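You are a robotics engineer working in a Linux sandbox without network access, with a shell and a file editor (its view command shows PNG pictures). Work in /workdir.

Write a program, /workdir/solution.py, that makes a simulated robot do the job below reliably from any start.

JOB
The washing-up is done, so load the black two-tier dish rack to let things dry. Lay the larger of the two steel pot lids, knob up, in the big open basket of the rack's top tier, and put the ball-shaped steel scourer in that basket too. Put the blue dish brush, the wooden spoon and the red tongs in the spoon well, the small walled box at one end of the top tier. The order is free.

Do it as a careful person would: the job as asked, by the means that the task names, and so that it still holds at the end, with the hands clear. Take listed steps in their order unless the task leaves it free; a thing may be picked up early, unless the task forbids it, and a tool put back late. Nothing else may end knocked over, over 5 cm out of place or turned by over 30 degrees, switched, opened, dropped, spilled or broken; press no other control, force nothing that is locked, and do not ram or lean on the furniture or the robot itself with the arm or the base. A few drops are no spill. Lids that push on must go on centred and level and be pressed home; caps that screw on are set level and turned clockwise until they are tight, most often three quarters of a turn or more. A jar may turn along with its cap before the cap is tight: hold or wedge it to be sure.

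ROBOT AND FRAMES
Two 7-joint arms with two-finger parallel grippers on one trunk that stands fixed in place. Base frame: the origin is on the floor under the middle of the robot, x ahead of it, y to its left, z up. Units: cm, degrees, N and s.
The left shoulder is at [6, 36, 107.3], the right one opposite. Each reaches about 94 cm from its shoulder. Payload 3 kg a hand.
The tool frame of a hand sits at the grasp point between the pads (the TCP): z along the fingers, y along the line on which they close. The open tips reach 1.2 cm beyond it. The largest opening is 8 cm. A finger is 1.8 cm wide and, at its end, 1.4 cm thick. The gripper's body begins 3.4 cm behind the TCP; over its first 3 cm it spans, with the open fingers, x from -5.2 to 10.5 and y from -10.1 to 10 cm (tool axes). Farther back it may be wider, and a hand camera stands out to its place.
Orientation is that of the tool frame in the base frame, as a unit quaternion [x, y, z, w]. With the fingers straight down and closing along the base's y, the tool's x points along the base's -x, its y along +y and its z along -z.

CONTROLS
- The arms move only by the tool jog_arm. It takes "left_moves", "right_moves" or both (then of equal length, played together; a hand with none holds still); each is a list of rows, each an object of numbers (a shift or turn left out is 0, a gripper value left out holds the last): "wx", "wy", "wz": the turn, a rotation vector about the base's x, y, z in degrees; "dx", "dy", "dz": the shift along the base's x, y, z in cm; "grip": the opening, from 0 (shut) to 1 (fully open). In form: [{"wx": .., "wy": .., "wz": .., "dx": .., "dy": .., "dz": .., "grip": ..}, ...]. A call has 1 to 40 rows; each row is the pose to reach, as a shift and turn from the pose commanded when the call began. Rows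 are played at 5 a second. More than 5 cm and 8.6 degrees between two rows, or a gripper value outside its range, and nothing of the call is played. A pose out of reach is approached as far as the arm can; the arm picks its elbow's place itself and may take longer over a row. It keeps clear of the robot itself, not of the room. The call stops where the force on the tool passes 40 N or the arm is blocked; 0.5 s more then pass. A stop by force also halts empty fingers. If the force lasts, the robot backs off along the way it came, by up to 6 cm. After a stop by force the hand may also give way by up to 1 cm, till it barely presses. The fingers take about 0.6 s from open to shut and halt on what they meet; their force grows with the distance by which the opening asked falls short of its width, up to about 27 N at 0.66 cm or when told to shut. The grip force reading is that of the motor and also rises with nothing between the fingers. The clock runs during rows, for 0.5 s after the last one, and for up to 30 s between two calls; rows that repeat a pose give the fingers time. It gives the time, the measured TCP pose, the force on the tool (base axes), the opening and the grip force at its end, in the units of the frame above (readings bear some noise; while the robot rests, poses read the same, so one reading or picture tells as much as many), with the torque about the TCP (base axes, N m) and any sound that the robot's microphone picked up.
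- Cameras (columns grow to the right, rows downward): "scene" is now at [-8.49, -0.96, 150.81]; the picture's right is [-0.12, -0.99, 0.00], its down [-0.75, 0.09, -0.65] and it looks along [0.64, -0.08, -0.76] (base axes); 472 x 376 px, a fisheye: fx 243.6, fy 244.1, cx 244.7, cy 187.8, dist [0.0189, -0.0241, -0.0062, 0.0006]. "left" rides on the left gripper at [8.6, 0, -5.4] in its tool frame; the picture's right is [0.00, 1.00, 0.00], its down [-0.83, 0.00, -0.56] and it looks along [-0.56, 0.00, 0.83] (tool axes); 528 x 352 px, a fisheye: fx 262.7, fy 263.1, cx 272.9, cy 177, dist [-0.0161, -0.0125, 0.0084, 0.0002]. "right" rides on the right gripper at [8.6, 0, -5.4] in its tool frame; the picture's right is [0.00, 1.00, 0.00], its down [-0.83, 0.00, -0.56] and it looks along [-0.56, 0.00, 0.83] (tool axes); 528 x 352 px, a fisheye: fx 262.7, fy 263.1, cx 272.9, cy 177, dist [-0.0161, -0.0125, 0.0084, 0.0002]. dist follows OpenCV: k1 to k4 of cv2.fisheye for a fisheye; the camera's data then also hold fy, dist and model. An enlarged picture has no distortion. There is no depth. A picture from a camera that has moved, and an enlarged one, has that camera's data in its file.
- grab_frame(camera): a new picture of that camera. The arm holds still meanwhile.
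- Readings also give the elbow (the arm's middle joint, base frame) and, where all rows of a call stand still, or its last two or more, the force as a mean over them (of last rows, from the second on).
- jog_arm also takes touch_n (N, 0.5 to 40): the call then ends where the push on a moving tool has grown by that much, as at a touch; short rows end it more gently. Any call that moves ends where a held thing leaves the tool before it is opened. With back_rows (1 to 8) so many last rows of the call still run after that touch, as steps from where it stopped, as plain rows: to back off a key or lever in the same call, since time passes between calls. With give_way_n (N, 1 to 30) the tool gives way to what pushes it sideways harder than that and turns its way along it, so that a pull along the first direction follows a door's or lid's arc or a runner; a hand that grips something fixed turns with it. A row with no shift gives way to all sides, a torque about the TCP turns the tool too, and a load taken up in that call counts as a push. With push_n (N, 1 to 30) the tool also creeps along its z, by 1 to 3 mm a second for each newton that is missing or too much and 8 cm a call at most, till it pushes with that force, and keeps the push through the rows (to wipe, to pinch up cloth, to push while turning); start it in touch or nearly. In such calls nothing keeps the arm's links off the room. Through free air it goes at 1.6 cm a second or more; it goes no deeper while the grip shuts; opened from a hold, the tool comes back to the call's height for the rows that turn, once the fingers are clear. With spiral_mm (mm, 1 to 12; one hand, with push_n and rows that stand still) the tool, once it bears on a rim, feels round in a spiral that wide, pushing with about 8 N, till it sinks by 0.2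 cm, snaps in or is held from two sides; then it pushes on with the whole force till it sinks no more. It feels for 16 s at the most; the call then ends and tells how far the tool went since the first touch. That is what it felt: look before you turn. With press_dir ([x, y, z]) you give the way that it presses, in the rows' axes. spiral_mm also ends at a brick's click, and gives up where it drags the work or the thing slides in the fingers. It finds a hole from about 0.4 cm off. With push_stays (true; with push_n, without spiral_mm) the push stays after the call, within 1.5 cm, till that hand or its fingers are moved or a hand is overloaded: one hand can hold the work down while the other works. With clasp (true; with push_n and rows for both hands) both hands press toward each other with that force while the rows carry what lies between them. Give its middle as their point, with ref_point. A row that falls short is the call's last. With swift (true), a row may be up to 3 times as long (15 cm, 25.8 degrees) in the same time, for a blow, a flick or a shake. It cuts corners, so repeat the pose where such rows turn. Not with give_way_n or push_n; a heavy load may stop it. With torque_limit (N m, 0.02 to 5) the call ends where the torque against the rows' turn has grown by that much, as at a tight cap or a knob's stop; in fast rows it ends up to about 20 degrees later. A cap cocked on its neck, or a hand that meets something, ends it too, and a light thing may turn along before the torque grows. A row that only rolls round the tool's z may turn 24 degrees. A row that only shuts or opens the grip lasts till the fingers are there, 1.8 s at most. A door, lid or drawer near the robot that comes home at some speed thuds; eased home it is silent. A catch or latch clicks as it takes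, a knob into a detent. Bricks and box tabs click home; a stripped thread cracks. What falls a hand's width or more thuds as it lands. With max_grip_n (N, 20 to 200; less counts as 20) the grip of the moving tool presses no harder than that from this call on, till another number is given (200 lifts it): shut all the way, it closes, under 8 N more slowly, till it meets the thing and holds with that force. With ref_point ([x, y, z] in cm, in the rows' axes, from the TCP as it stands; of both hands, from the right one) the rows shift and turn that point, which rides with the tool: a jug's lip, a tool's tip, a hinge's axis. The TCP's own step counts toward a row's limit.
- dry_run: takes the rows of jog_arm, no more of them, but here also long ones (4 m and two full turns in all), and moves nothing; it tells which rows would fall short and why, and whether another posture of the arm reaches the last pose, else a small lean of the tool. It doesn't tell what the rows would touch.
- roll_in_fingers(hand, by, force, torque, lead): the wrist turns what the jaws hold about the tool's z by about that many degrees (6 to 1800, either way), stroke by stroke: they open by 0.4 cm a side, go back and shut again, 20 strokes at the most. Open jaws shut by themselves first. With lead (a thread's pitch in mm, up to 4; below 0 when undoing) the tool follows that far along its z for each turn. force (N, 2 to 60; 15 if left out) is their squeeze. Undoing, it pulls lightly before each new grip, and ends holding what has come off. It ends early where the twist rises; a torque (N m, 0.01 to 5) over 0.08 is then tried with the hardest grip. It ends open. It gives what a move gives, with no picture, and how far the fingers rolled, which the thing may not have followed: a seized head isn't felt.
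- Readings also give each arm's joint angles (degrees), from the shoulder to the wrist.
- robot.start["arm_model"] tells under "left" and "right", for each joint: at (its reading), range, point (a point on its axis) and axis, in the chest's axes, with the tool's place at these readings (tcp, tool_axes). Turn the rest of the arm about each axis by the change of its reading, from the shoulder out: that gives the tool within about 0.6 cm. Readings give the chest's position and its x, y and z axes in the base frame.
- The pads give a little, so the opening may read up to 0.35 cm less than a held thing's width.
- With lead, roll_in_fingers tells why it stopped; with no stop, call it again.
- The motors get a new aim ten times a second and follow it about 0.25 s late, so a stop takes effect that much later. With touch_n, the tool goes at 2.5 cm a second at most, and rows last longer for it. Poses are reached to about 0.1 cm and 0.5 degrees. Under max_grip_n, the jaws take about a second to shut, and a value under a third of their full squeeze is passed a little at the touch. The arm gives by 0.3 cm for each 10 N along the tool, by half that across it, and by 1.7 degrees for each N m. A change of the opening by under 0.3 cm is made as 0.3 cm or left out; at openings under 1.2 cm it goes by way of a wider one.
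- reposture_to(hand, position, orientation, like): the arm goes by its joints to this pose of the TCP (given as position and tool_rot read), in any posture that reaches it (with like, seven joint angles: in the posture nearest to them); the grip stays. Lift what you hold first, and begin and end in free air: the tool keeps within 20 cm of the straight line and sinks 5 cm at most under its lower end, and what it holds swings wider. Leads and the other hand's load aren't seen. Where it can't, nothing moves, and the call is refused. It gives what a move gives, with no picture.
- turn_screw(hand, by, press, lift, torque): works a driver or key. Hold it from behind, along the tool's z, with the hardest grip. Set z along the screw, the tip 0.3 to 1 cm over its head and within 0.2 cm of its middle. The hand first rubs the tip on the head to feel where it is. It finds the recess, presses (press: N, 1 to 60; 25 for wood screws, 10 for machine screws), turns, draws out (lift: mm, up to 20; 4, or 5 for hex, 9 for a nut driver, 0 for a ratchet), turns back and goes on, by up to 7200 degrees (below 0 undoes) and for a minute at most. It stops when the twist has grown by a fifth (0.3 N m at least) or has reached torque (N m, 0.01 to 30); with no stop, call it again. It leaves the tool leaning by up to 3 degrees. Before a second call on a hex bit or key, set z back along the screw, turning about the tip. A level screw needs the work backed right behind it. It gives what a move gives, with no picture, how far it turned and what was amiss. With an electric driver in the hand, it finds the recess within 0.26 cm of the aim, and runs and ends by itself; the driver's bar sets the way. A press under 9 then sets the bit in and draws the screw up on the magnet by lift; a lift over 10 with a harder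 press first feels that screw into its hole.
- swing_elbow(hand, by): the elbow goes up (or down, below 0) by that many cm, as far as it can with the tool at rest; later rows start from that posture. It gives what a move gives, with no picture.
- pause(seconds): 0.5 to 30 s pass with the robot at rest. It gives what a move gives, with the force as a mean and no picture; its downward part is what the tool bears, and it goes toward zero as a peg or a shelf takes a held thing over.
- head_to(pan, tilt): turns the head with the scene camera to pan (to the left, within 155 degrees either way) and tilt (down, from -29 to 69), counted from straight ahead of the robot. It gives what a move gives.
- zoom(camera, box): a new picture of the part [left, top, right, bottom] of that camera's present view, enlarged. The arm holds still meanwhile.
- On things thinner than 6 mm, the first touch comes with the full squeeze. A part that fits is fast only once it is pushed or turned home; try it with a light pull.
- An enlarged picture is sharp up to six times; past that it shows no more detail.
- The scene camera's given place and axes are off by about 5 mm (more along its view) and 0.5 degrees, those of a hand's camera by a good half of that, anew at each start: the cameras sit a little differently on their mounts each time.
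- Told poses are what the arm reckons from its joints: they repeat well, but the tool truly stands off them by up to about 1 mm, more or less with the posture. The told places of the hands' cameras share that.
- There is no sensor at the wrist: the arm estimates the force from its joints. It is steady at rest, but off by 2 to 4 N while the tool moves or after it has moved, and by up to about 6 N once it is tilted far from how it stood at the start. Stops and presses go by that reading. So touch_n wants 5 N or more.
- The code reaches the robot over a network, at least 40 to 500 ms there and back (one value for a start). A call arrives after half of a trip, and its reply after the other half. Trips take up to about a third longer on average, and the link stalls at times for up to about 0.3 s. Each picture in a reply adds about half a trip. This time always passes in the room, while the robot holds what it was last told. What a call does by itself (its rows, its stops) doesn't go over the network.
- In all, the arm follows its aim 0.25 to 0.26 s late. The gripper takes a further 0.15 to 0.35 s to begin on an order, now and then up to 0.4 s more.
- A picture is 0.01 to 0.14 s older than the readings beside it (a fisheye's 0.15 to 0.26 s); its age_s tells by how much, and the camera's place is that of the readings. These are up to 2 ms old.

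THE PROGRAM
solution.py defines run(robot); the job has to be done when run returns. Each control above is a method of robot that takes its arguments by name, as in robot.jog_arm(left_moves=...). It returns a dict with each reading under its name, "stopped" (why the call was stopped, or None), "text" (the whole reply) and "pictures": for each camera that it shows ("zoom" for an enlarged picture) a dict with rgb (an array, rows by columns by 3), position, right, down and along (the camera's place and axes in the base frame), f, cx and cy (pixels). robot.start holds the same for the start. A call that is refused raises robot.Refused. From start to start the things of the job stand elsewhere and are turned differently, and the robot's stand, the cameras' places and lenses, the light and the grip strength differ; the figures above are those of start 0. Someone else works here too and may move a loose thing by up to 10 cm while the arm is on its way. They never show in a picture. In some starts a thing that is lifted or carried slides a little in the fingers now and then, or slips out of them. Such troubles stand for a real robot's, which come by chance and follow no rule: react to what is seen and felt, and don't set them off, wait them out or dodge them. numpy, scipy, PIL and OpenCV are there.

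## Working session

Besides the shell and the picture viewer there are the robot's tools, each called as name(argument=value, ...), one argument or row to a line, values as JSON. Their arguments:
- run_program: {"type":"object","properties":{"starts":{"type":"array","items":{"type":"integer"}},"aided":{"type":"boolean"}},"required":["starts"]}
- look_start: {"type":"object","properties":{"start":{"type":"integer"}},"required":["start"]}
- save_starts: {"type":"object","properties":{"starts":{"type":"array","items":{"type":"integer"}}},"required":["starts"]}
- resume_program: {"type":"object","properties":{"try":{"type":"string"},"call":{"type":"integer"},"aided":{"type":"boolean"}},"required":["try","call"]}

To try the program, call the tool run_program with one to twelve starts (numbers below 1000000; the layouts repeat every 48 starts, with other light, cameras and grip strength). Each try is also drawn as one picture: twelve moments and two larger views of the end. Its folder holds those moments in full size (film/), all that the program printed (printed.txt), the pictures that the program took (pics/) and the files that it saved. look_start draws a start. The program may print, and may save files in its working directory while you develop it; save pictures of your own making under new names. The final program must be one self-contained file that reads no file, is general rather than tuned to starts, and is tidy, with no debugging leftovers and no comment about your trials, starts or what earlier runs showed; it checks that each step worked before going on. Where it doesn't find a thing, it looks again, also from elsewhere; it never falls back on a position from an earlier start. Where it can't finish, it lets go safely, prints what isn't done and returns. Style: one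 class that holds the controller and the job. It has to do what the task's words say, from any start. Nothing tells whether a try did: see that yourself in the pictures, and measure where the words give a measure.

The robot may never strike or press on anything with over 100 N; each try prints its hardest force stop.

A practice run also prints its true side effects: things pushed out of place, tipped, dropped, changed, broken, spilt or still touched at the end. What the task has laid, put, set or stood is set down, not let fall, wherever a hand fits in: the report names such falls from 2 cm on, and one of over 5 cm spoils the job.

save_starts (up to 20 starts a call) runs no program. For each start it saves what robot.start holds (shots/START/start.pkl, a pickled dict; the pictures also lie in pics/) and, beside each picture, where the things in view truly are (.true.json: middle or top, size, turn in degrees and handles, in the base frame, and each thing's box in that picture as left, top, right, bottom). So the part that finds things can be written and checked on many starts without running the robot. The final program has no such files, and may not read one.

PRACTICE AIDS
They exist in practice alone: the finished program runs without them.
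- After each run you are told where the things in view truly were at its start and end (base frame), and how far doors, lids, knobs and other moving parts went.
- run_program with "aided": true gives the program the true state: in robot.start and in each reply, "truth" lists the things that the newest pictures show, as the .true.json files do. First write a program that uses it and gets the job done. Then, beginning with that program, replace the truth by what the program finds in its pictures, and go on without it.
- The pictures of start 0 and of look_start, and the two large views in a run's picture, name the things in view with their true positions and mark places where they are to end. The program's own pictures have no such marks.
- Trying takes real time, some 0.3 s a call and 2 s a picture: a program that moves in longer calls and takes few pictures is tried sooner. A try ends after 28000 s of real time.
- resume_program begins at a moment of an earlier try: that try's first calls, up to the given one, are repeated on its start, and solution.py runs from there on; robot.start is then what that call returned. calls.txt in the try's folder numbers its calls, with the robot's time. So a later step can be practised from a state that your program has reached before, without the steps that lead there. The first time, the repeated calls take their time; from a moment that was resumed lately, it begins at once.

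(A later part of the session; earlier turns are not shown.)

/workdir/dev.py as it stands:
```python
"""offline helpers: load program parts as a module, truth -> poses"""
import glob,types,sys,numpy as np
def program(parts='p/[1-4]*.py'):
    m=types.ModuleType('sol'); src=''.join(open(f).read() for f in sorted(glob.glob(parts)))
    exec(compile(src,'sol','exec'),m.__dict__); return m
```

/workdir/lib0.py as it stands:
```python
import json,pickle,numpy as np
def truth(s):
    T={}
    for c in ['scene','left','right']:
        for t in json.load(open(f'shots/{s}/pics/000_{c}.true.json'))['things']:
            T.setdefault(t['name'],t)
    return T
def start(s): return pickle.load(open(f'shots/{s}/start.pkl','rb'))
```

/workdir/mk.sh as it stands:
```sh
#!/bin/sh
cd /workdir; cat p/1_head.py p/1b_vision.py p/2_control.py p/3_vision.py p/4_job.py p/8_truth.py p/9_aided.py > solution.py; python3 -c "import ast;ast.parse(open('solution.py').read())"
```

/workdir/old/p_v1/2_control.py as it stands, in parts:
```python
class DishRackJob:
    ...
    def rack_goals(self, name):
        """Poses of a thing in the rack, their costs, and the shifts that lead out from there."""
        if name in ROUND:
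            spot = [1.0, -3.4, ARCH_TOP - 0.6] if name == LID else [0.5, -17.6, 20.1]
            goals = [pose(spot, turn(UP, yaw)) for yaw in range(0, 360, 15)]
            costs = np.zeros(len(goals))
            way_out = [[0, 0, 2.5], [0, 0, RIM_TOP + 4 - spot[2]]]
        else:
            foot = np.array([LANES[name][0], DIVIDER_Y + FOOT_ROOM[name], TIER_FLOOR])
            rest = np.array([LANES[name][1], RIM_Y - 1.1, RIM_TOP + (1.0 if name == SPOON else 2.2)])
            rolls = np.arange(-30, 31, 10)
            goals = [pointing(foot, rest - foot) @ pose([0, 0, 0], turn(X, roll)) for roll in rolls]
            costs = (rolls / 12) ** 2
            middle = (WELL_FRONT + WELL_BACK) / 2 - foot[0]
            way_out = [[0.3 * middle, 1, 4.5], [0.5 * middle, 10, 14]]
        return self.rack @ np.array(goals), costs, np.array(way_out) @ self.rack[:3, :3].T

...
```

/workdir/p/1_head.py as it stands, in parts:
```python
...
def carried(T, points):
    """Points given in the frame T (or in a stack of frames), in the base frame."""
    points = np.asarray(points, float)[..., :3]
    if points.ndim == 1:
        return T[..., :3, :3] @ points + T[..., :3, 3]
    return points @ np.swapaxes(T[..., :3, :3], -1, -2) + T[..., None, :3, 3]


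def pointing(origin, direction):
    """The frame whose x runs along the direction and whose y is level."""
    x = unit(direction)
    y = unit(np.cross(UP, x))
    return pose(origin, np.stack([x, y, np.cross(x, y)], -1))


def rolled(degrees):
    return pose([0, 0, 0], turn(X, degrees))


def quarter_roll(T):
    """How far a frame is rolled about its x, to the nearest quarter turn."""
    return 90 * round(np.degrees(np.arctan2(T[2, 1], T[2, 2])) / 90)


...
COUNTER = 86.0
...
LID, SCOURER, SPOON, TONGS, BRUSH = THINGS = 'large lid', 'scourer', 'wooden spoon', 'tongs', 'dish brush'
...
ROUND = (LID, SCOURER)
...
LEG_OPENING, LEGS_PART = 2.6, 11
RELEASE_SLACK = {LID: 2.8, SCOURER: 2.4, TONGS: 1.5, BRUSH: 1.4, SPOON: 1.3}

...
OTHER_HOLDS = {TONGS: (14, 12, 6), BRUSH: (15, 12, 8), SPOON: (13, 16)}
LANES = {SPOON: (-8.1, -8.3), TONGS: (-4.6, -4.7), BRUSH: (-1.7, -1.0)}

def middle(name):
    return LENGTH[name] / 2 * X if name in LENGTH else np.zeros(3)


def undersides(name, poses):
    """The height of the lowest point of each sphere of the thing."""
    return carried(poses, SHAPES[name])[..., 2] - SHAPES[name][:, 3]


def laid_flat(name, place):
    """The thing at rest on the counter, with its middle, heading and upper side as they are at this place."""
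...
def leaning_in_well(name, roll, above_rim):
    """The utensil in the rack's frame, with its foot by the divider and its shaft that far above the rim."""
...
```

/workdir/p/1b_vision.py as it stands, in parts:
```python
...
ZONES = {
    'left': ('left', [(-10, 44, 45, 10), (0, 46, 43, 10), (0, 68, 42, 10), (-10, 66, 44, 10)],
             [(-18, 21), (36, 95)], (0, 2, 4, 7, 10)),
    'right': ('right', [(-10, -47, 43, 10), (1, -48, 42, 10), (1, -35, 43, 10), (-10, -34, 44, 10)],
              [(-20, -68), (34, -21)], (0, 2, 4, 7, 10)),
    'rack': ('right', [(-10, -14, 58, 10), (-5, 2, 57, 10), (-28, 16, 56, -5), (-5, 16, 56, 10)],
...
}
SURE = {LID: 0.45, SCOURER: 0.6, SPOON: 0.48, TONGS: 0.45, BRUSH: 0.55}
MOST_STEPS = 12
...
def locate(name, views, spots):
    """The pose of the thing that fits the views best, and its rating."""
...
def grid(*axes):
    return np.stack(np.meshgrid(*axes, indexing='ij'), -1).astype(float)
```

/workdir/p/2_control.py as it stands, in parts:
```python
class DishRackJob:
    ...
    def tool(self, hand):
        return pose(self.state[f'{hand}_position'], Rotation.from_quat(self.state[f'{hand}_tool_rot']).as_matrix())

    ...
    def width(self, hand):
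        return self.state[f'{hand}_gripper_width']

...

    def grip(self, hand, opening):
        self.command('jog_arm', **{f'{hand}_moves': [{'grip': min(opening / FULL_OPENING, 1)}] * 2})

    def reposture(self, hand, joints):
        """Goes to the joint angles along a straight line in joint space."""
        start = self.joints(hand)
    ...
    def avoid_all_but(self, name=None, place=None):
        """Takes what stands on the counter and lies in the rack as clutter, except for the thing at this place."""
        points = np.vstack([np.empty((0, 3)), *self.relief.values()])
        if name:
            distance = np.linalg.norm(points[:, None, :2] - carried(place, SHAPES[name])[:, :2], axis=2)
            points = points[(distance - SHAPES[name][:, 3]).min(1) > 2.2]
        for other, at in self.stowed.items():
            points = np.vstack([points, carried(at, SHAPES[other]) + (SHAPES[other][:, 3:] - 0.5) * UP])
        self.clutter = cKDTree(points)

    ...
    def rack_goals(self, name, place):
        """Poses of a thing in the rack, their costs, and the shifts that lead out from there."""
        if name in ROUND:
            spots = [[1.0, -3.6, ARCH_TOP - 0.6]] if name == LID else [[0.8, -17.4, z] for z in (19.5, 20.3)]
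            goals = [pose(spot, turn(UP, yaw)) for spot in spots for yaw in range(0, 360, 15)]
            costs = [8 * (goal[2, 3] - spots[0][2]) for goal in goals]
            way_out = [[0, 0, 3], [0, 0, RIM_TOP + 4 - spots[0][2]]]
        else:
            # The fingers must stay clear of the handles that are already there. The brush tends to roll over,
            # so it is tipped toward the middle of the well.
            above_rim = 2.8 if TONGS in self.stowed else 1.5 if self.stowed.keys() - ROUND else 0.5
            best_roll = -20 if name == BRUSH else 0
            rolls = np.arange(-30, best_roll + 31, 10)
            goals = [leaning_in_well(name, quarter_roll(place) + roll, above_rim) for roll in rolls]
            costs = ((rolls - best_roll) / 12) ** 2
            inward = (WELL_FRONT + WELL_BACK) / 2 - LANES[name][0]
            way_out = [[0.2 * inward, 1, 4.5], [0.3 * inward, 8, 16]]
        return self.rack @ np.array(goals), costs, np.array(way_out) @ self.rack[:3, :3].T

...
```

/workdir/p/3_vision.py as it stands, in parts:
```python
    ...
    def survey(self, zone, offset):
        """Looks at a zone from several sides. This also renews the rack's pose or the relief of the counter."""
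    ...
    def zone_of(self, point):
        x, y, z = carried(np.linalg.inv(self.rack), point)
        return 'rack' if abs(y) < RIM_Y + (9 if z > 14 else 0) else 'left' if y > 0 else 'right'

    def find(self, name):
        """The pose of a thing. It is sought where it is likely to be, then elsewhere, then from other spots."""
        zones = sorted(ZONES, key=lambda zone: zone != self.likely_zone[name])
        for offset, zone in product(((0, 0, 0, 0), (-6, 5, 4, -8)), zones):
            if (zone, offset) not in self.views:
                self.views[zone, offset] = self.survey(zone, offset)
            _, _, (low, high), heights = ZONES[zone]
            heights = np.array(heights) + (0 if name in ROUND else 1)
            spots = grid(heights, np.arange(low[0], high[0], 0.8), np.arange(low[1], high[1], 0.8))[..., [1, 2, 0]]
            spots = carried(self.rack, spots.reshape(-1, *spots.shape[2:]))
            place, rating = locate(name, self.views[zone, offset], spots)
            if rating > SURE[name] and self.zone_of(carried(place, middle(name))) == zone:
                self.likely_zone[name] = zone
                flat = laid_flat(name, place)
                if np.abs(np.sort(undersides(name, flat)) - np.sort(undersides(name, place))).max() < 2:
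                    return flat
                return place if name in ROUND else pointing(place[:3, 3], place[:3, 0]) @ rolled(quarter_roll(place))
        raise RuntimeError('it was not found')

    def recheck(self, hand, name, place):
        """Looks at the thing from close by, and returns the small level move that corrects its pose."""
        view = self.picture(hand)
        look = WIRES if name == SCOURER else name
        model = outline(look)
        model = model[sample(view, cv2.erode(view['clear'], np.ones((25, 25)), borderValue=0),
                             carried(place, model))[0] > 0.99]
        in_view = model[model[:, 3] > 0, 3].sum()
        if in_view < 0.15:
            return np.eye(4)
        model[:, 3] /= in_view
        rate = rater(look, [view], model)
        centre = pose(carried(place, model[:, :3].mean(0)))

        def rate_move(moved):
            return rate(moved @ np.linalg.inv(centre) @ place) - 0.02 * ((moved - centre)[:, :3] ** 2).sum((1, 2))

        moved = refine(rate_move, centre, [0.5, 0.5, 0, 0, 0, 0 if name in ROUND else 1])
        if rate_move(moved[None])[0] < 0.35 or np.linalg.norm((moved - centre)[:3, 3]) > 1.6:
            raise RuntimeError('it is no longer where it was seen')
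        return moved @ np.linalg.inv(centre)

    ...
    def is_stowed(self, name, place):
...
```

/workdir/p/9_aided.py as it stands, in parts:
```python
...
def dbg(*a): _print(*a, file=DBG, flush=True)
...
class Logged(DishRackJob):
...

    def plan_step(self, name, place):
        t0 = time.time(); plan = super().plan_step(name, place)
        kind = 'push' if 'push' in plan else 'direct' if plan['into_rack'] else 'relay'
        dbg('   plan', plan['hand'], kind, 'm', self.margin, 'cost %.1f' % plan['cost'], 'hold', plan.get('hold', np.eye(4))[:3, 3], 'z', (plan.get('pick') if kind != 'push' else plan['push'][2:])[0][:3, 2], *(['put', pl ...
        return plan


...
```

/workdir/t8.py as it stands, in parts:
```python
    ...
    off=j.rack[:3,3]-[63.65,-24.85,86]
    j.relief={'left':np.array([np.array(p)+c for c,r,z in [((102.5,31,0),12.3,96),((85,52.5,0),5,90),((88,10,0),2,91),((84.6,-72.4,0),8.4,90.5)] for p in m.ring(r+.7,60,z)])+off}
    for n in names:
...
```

```bash
cd /workdir && python3 - <<'EOF'
f='/workdir/p/1_head.py'; s=open(f).read()
s=s.replace("LANES = {SPOON: (-8.1, -8.3), TONGS: (-4.6, -4.7), BRUSH: (-1.7, -1.0)}","LANES = {SPOON: (-8.5, -8.4), TONGS: (-0.9, -1.9), BRUSH: (-4.3, -5.8)}")
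s=s.replace("RELEASE_SLACK = {LID: 2.8, SCOURER: 2.4,","RELEASE_SLACK = {LID: 2.8, SCOURER: 6,")
open(f,'w').write(s)
f='/workdir/p/2_control.py'; s=open(f).read()
old=s[s.index("            # The fingers must stay clear of the handles"):s.index("            goals = [leaning_in_well(")]
s=s.replace(old,"""            # The fingers must stay clear of the handles that are already there.
            beside = self.stowed.keys() - {*ROUND}
            above_rim = 2.8 if BRUSH in beside or name == BRUSH and beside else 0.8 if beside else 0.5
            rolls = np.arange(-30, 31, 10)
""")
s=s.replace("costs = ((rolls - best_roll) / 12) ** 2","costs = (rolls / 12) ** 2")
s=s.replace("""        for other, at in self.stowed.items():
            points = np.vstack([points, carried(at""","""        tall = points[points[:, 2] > COUNTER + 6.5]
        points = np.vstack([points, tall + [-1, -3, 1.5], tall + [-1, 3, 1.5]])
        for other, at in self.stowed.items():
            points = np.vstack([points, carried(at""")
s=s.replace('''except for the thing at this place."""
        points''','''except for the thing at this place.

        Tall things are seen only in part, so they are padded.
        """
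        points''')
open(f,'w').write(s)

f='/workdir/p/3_vision.py'; s=open(f).read()
old=s[s.index("    def find(self, name):"):s.index("    def recheck(self")]
new='''    def seek(self, name, zone, looks):
        """The pose of the thing if it is in this zone, judged by that many surveys."""
        surveys = self.surveys.setdefault(zone, [])
        while len(surveys) < looks:
            surveys.append(self.survey(zone, OTHER_SPOTS * len(surveys)))
        _, _, (low, high), heights = ZONES[zone]
        heights = np.array(heights) + (0 if name in ROUND else 1)
        spots = grid(heights, np.arange(low[0], high[0], 0.8), np.arange(low[1], high[1], 0.8))[..., [1, 2, 0]]
        place, rating = locate(name, sum(surveys, []), carried(self.rack, spots.reshape(-1, *spots.shape[2:])))
        if rating < SURE[name] or self.zone_of(carried(place, middle(name))) != zone:
            return None
        flat = laid_flat(name, place)
        if np.abs(np.sort(undersides(name, flat)) - np.sort(undersides(name, place))).max() < 2:
            return flat
        return place if name in ROUND else pointing(place[:3, 3], place[:3, 0]) @ rolled(quarter_roll(place))

    def find(self, name):
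        """The pose of a thing. It is sought where it is likely to be, then elsewhere, then from other spots too.

        What seems to lie badly in the rack gets a second look before the hands disturb it.
        """
        for looks, zone in product((1, 2), sorted(ZONES, key=lambda zone: zone != self.likely_zone[name])):
            place = self.seek(name, zone, looks)
            if place is not None and zone == 'rack' and not self.is_stowed(name, place):
                place = self.seek(name, zone, 2)
            if place is not None:
                self.likely_zone[name] = zone
                return place
        raise RuntimeError('it was not found')

'''
s=s.replace(old,new)
open(f,'w').write(s)
f='/workdir/p/1b_vision.py'; s=open(f).read()
s=s.replace("SURE = {","OTHER_SPOTS = np.array([-6, 5, 4, -8])\nSURE = {")
open(f,'w').write(s)
import re
for f in ('2_control','4_job'):
    f='/workdir/p/%s.py'%f; s=open(f).read().replace("self.views","self.surveys"); open(f,'w').write(s)
f='/workdir/p/9_aided.py'; s=open(f).read()
s=s.replace("""    def plan_step(self""","""    def grip(self, hand, opening):
        before = self.width(hand); super().grip(hand, opening)
        if self.tool(hand)[2, 3] < 112 and opening > 7 and before > 3: dbg('   opened', before, '->', self.width(hand), self.state[f'{hand}_finger_force'], 'y', self.tool(hand)[:3, 1])

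    def plan_step(self""")
open(f,'w').write(s)
f='/workdir/t8.py'; s=open(f).read()
s=s.replace("((102.5,31,0),12.3,96)","((105,31,0),11.8,94)")
open(f,'w').write(s)
EOF
./mk.sh; (for n in spoon tongs brush; do python3 t8.py $n $(seq 0 2 47); done > t8a.txt) & (for n in spoon tongs brush; do python3 t8.py $n $(seq 1 2 47); done > t8b.txt); wait; sort -n -s -k1,1 t8a.txt t8b.txt > t8.txt; grep -c DIRECT t8.txt;  grep -v "m1.0.*DIRECT" t8.txt | cut -c1-190; grep "^1[0-4] " t8.txt | cut -c1-190
```

```text
90
0 [0. 0.] dish brush   left m1.0 cost 5.9 6.6s RELAY1 room 1.6 3.6 hold [15.   0.   0.4] z [ 0.2  0.2 -1. ] [-0.2  0.2 -1. ] (array([80.2, 22.1]), array([-1.,  0.]))
1 [-0. -5.] dish brush   left m1.0 cost 6.3 6.9s RELAY1 room 1.5 4.6 hold [15.   0.   0.4] z [ 0.2  0.2 -1. ] [-0.2  0.2 -1. ] (array([80.2, 22.1]), array([-1.,  0.]))
2 [0. 0.] dish brush   left m1.0 cost 5.9 6.5s RELAY1 room 1.6 3.6 hold [15.   0.   0.4] z [ 0.2  0.2 -1. ] [-0.2  0.2 -1. ] (array([80.2, 22.1]), array([-1.,  0.]))
3 [5. 0.] dish brush   left m1.0 cost 6.5 6.9s RELAY1 room 1.5 3.5 hold [15.   0.   0.4] z [ 0.2  0.2 -1. ] [-0.2  0.2 -1. ] (array([80.2, 22.1]), array([-1.,  0.]))
4 [5. 0.] dish brush   left m1.0 cost 6.5 6.8s RELAY1 room 1.5 3.5 hold [15.   0.   0.4] z [ 0.2  0.2 -1. ] [-0.2  0.2 -1. ] (array([80.2, 22.1]), array([-1.,  0.]))
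5 [-0.  0.] dish brush   left m1.0 cost 6.3 6.9s RELAY1 room 1.5 3.6 hold [15.   0.   0.4] z [ 0.2  0.2 -1. ] [-0.2  0.2 -1. ] (array([80.2, 22.1]), array([-1.,  0.]))
6 [-0.  0.] dish brush   left m1.0 cost 6.3 6.9s RELAY1 room 1.5 3.6 hold [15.   0.   0.4] z [ 0.2  0.2 -1. ] [-0.2  0.2 -1. ] (array([80.2, 22.1]), array([-1.,  0.]))
7 [5. 0.] tongs        right m1.0 cost 7.6 3.4s RELAY1 room 1.5 2.5 hold [11.9 -1.7  0.3] z [ 0.   0.2 -1. ] [ 0.  0. -1.] (array([ 47.7, -65.8]), array([1., 0.]))
7 [5. 0.] dish brush   left m1.0 cost 6.1 7.1s RELAY1 room 1.6 3.5 hold [15.   0.   0.4] z [ 0.2  0.2 -1. ] [-0.2  0.2 -1. ] (array([80.2, 22.1]), array([-1.,  0.]))
8 [5. 5.] dish brush   left m1.0 cost 7.0 6.6s RELAY1 room 1.5 4.7 hold [15.   0.   0.4] z [ 0.2 -0.1 -1. ] [ 0.1  0.2 -1. ] (array([80.2, 22.1]), array([-1.,  0.]))
9 [-0.  0.] dish brush   left m1.0 cost 6.3 7.1s RELAY1 room 1.5 3.6 hold [15.   0.   0.4] z [ 0.2  0.2 -1. ] [-0.2  0.2 -1. ] (array([80.2, 22.1]), array([-1.,  0.]))
10 [-0.  0.] dish brush   left m1.0 cost 6.3 7.0s RELAY1 room 1.5 3.6 hold [15.   0.   0.4] z [ 0.2  0.2 -1. ] [-0.2  0.2 -1. ] (array([80.2, 22.1]), array([-1.,  0.]))
11 [ 0. -5.] dish brush   left m1.0 cost 9.8 1.8s PUSH [87.3 42. ] [80.7 41.8] [ 0.2  0.2 -1. ] 1.8
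12 [-0. -5.] dish brush   left m1.0 cost 13.0 1.5s PUSH [88.3 22.5] [80.9 22.5] [ 0.5 -0.2 -0.9] 1.6
13 [0. 0.] dish brush   left m1.0 cost 5.9 7.1s RELAY1 room 1.6 3.6 hold [15.   0.   0.4] z [ 0.2  0.2 -1. ] [-0.2  0.2 -1. ] (array([80.2, 22.1]), array([-1.,  0.]))
14 [ 5. -5.] tongs        right m1.0 cost 10.0 3.0s RELAY1 room 2.4 1.8 hold [11.9 -1.7  0.7] z [-0.1  0.3 -0.9] [ 0.  0. -1.] (array([ 47.6, -65.8]), array([1., 0.]))
15 [0. 0.] dish brush   left m1.0 cost 5.9 7.1s RELAY1 room 1.6 3.6 hold [15.   0.   0.4] z [ 0.2  0.2 -1. ] [-0.2  0.2 -1. ] (array([80.2, 22.1]), array([-1.,  0.]))
16 [-0. -5.] dish brush   left m1.0 cost 6.3 7.1s RELAY1 room 1.5 4.6 hold [15.   0.   0.4] z [ 0.2  0.2 -1. ] [-0.2  0.2 -1. ] (array([80.2, 22.1]), array([-1.,  0.]))
17 [-0.  0.] dish brush   left m1.0 cost 10.7 1.6s PUSH [87.1 20.8] [79.7 21.6] [ 0.2 -0.2 -1. ] 1.6
18 [-0. -5.] dish brush   left m1.0 cost 6.3 7.3s RELAY1 room 1.5 4.6 hold [15.   0.   0.4] z [ 0.2  0.2 -1. ] [-0.2  0.2 -1. ] (array([80.2, 22.1]), array([-1.,  0.]))
19 [0. 0.] tongs        right m1.0 cost 16.6 1.9s PUSH [ 57.9 -53.8] [ 57.8 -58.1] [-0.1  0.7 -0.7] 1.5
19 [0. 0.] dish brush   left m1.0 cost 5.9 6.8s RELAY1 room 1.6 3.6 hold [15.   0.   0.4] z [ 0.2  0.2 -1. ] [-0.2  0.2 -1. ] (array([80.2, 22.1]), array([-1.,  0.]))
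20 [0. 0.] dish brush   left m1.0 cost 5.9 6.8s RELAY1 room 1.6 3.6 hold [15.   0.   0.4] z [ 0.2  0.2 -1. ] [-0.2  0.2 -1. ] (array([80.2, 22.1]), array([-1.,  0.]))
21 [-0.  0.] dish brush   left m1.0 cost 6.3 6.8s RELAY1 room 1.5 3.6 hold [15.   0.   0.4] z [ 0.2  0.2 -1. ] [-0.2  0.2 -1. ] (array([80.2, 22.1]), array([-1.,  0.]))
22 [0. 0.] dish brush   left m1.0 cost 5.9 6.9s RELAY1 room 1.6 3.6 hold [15.   0.   0.4] z [ 0.2  0.2 -1. ] [-0.2  0.2 -1. ] (array([80.2, 22.1]), array([-1.,  0.]))
23 [-0.  0.] tongs        right m0.2 cost 24.6 3.6s PUSH [ 53.6 -52.8] [ 56.6 -63. ] [-0.   0.7 -0.7] 0.4
23 [-0.  0.] dish brush   left m1.0 cost 6.3 6.9s RELAY1 room 1.5 3.6 hold [15.   0.   0.4] z [ 0.2  0.2 -1. ] [-0.2  0.2 -1. ] (array([80.2, 22.1]), array([-1.,  0.]))
24 [ 0. -5.] tongs        right m0.2 cost 24.6 3.8s PUSH [ 59.1 -52.8] [ 62.5 -62.9] [ 0.1  0.7 -0.7] 0.5
24 [ 0. -5.] dish brush   left m1.0 cost 5.9 6.8s RELAY1 room 1.6 4.5 hold [15.   0.   0.4] z [ 0.2  0.2 -1. ] [-0.2  0.2 -1. ] (array([80.2, 22.1]), array([-1.,  0.]))
25 [-0.  0.] dish brush   left m1.0 cost 6.3 6.6s RELAY1 room 1.5 3.6 hold [15.   0.   0.4] z [ 0.2  0.2 -1. ] [-0.2  0.2 -1. ] (array([80.2, 22.1]), array([-1.,  0.]))
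26 [0. 0.] dish brush   left m1.0 cost 5.9 6.6s RELAY1 room 1.6 3.6 hold [15.   0.   0.4] z [ 0.2  0.2 -1. ] [-0.2  0.2 -1. ] (array([80.2, 22.1]), array([-1.,  0.]))
27 [-0.  0.] dish brush   left m1.0 cost 6.3 6.8s RELAY1 room 1.5 3.6 hold [15.   0.   0.4] z [ 0.2  0.2 -1. ] [-0.2  0.2 -1. ] (array([80.2, 22.1]), array([-1.,  0.]))
28 [5. 0.] dish brush   left m1.0 cost 6.5 7.3s RELAY1 room 1.5 3.5 hold [15.   0.   0.4] z [ 0.2  0.2 -1. ] [-0.2  0.2 -1. ] (array([80.2, 22.1]), array([-1.,  0.]))
30 [5. 5.] tongs        right m1.0 cost 10.9 3.4s RELAY1 room 1.7 2.5 hold [11.7 -1.6  0.9] z [ 0.3  0.3 -0.9] [ 0.3 -0.  -1. ] (array([ 47.6, -65.8]), array([ 1., -0.]))
30 [5. 5.] dish brush   left m1.0 cost 7.0 6.6s RELAY1 room 1.5 4.7 hold [15.   0.   0.4] z [ 0.2 -0.1 -1. ] [ 0.1  0.2 -1. ] (array([80.2, 22.1]), array([-1.,  0.]))
31 [0. 0.] dish brush   left m1.0 cost 5.9 7.0s RELAY1 room 1.6 3.6 hold [15.   0.   0.4] z [ 0.2  0.2 -1. ] [-0.2  0.2 -1. ] (array([80.2, 22.1]), array([-1.,  0.]))
33 [0. 0.] tongs        right m1.0 cost 15.4 1.7s PUSH [ 62.4 -54.4] [ 62.5 -58.7] [-0.1  0.5 -0.9] 1.5
33 [0. 0.] dish brush   left m1.0 cost 5.9 6.9s RELAY1 room 1.6 3.6 hold [15.   0.   0.4] z [ 0.2  0.2 -1. ] [-0.2  0.2 -1. ] (array([80.2, 22.1]), array([-1.,  0.]))
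34 [-0. -5.] dish brush   left m1.0 cost 6.3 7.2s RELAY1 room 1.5 4.6 hold [15.   0.   0.4] z [ 0.2  0.2 -1. ] [-0.2  0.2 -1. ] (array([80.2, 22.1]), array([-1.,  0.]))
35 [-0.  0.] dish brush   left m1.0 cost 6.3 7.1s RELAY1 room 1.5 3.6 hold [15.   0.   0.4] z [ 0.2  0.2 -1. ] [-0.2  0.2 -1. ] (array([80.2, 22.1]), array([-1.,  0.]))
36 [0. 0.] dish brush   left m1.0 cost 5.9 6.9s RELAY1 room 1.6 3.6 hold [15.   0.   0.4] z [ 0.2  0.2 -1. ] [-0.2  0.2 -1. ] (array([80.2, 22.1]), array([-1.,  0.]))
37 [5. 0.] dish brush   left m1.0 cost 6.1 7.1s RELAY1 room 1.6 3.5 hold [15.   0.   0.4] z [ 0.2  0.2 -1. ] [-0.2  0.2 -1. ] (array([80.2, 22.1]), array([-1.,  0.]))
38 [5. 0.] dish brush   left m1.0 cost 6.1 7.0s RELAY1 room 1.6 3.5 hold [15.   0.   0.4] z [ 0.2  0.2 -1. ] [-0.2  0.2 -1. ] (array([80.2, 22.1]), array([-1.,  0.]))
39 [-0.  0.] dish brush   left m1.0 cost 6.3 7.0s RELAY1 room 1.5 3.6 hold [15.   0.   0.4] z [ 0.2  0.2 -1. ] [-0.2  0.2 -1. ] (array([80.2, 22.1]), array([-1.,  0.]))
40 [ 0. -5.] dish brush   left m1.0 cost 17.6 1.4s PUSH [90.7 44.9] [76.8 43.3] [ 0.5  0.2 -0.9] 1.2
41 [-0.  0.] dish brush   left m1.0 cost 6.3 6.6s RELAY1 room 1.5 3.6 hold [15.   0.   0.4] z [ 0.2  0.2 -1. ] [-0.2  0.2 -1. ] (array([80.2, 22.1]), array([-1.,  0.]))
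42 [-0. -5.] dish brush   left m1.0 cost 6.3 7.0s RELAY1 room 1.5 4.6 hold [15.   0.   0.4] z [ 0.2  0.2 -1. ] [-0.2  0.2 -1. ] (array([80.2, 22.1]), array([-1.,  0.]))
43 [ 5. -5.] dish brush   left m1.0 cost 6.4 6.3s RELAY1 room 1.6 4.7 hold [15.   0.   0.4] z [ 0.2 -0.1 -1. ] [ 0.1  0.2 -1. ] (array([80.2, 22.1]), array([-1.,  0.]))
44 [-0.  0.] dish brush   left m1.0 cost 6.3 6.6s RELAY1 room 1.5 3.6 hold [15.   0.   0.4] z [ 0.2  0.2 -1. ] [-0.2  0.2 -1. ] (array([80.2, 22.1]), array([-1.,  0.]))
45 [-0.  0.] dish brush   left m1.0 cost 6.3 6.9s RELAY1 room 1.5 3.6 hold [15.   0.   0.4] z [ 0.2  0.2 -1. ] [-0.2  0.2 -1. ] (array([80.2, 22.1]), array([-1.,  0.]))
46 [0. 0.] dish brush   left m1.0 cost 5.9 7.0s RELAY1 room 1.6 3.6 hold [15.   0.   0.4] z [ 0.2  0.2 -1. ] [-0.2  0.2 -1. ] (array([80.2, 22.1]), array([-1.,  0.]))
47 [0. 0.] dish brush   left m1.0 cost 5.9 6.9s RELAY1 room 1.6 3.6 hold [15.   0.   0.4] z [ 0.2  0.2 -1. ] [-0.2  0.2 -1. ] (array([80.2, 22.1]), array([-1.,  0.]))
10 [-0.  0.] wooden spoon left m1.0 cost 4.8 0.1s DIRECT room 2.7 5.0 hold [21.   0.   0.7] z [ 0.  0. -1.] [ 0.   0.7 -0.7] 
10 [-0.  0.] dish brush   left m1.0 cost 6.3 7.0s RELAY1 room 1.5 3.6 hold [15.   0.   0.4] z [ 0.2  0.2 -1. ] [-0.2  0.2 -1. ] (array([80.2, 22.1]), array([-1.,  0.]))
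11 [ 0. -5.] wooden spoon left m1.0 cost 5.2 0.2s DIRECT room 3.6 5.0 hold [21.   0.   0.7] z [ 0.  0. -1.] [ 0.2  0.7 -0.7] 
11 [ 0. -5.] tongs        right m1.0 cost 11.8 0.2s DIRECT room 2.9 2.7 hold [22.5  2.9  0.9] z [ 0.1  0.4 -0.9] [-0.   0.5 -0.9] 
11 [ 0. -5.] dish brush   left m1.0 cost 9.8 1.8s PUSH [87.3 42. ] [80.7 41.8] [ 0.2  0.2 -1. ] 1.8
12 [-0. -5.] wooden spoon left m1.0 cost 5.6 0.2s DIRECT room 2.7 5.0 hold [21.   0.   0.7] z [ 0.  0. -1.] [ 0.2  0.7 -0.7] 
12 [-0. -5.] tongs        right m1.0 cost 9.2 0.3s DIRECT room 2.4 2.9 hold [18.3  2.4  0.7] z [-0.   0.3 -0.9] [-0.1  0.7 -0.7] 
12 [-0. -5.] dish brush   left m1.0 cost 13.0 1.5s PUSH [88.3 22.5] [80.9 22.5] [ 0.5 -0.2 -0.9] 1.6
13 [0. 0.] wooden spoon left m1.0 cost 4.8 0.1s DIRECT room 2.8 5.0 hold [21.   0.   0.7] z [ 0.  0. -1.] [ 0.   0.7 -0.7] 
13 [0. 0.] tongs        right m1.0 cost 4.0 0.2s DIRECT room 2.7 3.7 hold [18.4 -2.4  0.5] z [-0.2  0.3 -0.9] [-0.1  0.5 -0.9] 
13 [0. 0.] dish brush   left m1.0 cost 5.9 7.1s RELAY1 room 1.6 3.6 hold [15.   0.   0.4] z [ 0.2  0.2 -1. ] [-0.2  0.2 -1. ] (array([80.2, 22.1]), array([-1.,  0.]))
14 [ 5. -5.] wooden spoon left m1.0 cost 7.2 0.3s DIRECT room 2.8 5.0 hold [21.   0.   0.7] z [ 0.  0. -1.] [ 0.3  0.6 -0.7] 
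14 [ 5. -5.] tongs        right m1.0 cost 10.0 3.0s RELAY1 room 2.4 1.8 hold [11.9 -1.7  0.7] z [-0.1  0.3 -0.9] [ 0.  0. -1.] (array([ 47.6, -65.8]), array([1., 0.]))
14 [ 5. -5.] dish brush   left m1.0 cost 8.5 0.6s DIRECT room 4.8 2.6 hold [19.1  0.2  0.9] z [ 0.2  0.2 -1. ] [ 0.4  0.6 -0.7] 
```

```bash
cd /workdir; ls; cat mk.sh; wc -l p/*; cat t10.py
```

```text
a.png
a.txt
all.txt
b.png
b.txt
dev.py
geo.py
kin.py
lib0.py
ll.py
lv.py
m0.png
m1.png
mk.sh
mkx.sh
mont.py
o103.png
o113.png
old
p
pics
runs
shots
solution.py
src
start0
t1.py
t10.py
t11.py
t12.py
t2.py
t3.py
t4.py
t5.py
t6.py
t7.py
t8.py
t8.txt
t8a.txt
t8b.txt
t9.py
v1.py
v10.py
v11.py
v12.py
v13.py
v14.py
v15.py
v16.py
v17.py
v18.py
v19.py
v2.py
v3.py
v4.py
v5.py
v6.py
v7.py
v8.py
v9.py
vv.py
x
#!/bin/sh
cd /workdir; cat p/1_head.py p/1b_vision.py p/2_control.py p/3_vision.py p/4_job.py p/8_truth.py p/9_aided.py > solution.py; python3 -c "import ast;ast.parse(open('solution.py').read())"
  305 p/1_head.py
  207 p/1b_vision.py
  371 p/2_control.py
  143 p/3_vision.py
  157 p/4_job.py
   15 p/8_truth.py
  100 p/9_aided.py
 1298 total
from lib0 import *
import dev,time,sys,os
m=dev.program('p/[128]*.py'); np.set_printoptions(precision=1,suppress=True,linewidth=200)
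class R: start={}
s=int(sys.argv[1]); n=m.BRUSH
T=truth(s); j=m.DishRackJob(R); j.rack=m.true_rack(T['dish rack spoon well'])
P=m.true_pose(n,T[m.TRUE_NAMES[n]],0)
for stow in (0,1):
    j.stowed={k:j.rack@(m.pose([1,-3.6,22.2]) if k==m.LID else m.pose([1,-17.5,17.6]) if k==m.SCOURER else m.shifted(m.leaning_in_well(k,0,0),[0,-0.8,0])) for k in m.THINGS[:m.THINGS.index(n)]}
    j.avoid_all_but(n,P)
    if not stow: j.clutter=None
    picks=j.plan_pick('left',n,P); print(len(picks))
    goals,gc,wo=j.rack_goals(n,P)
    print(np.linalg.inv(j.rack)@goals[1])
    for c,hold,path,_ in picks[:12]:
        low=np.array([g@hold for g in goals])
        paths=np.stack([low,m.shifted(low,wo[0]),m.within_reach('left',m.shifted(low,wo[1]))],1)
        out=[]
        for k in range(3):
            jo,re=m.solve_joints('left',paths[:,k],m.seed_joints('left',paths[:,k],np.zeros(len(low))),40)
            out.append(re*1)
        sp=m.hand_spheres(3.6)
        print('%.1f'%c,hold[:3,3],hold[:3,2],hold[:3,0],*out,j.room(m.carried(low,sp),sp[:,3]), low[1,:3,3])
print('----')
for wo2 in ([0.5,10,14],[0,10,16],[0,8,16],[0,6,16],[0,10,18],[0,12,20]):
    inward=-3.1
    wo=np.array([[0.2*inward,1,4.5],[wo2[0]*inward,wo2[1],wo2[2]]])@j.rack[:3,:3].T
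    t=time.time(); p=j.plan_move('left',n,picks,goals,gc,wo)
    if p:
        load=np.column_stack([m.carried(np.linalg.inv(p['hold']),m.SHAPES[n]),m.SHAPES[n][:,3]])
        pp=p['put']; path=np.concatenate([np.linspace(pp[2],pp[1],6),np.linspace(pp[1],pp[0],4)])
        st=np.vstack([np.column_stack([m.carried(at,m.SHAPES[k]),m.SHAPES[k][:,3]]) for k,at in j.stowed.items()])
        d=np.linalg.norm(m.carried(path,load)[:,:,None]-st[:,:3],axis=-1)-load[:,3,None]-st[:,3]
        print(wo2,'%.1f'%p['cost'],p['hold'][:3,3],p['put'][0][:3,2],d.min((1,2)), p['put'][2][:3,3]-p['put'][0][:3,3])
    else: print(wo2,None)
```

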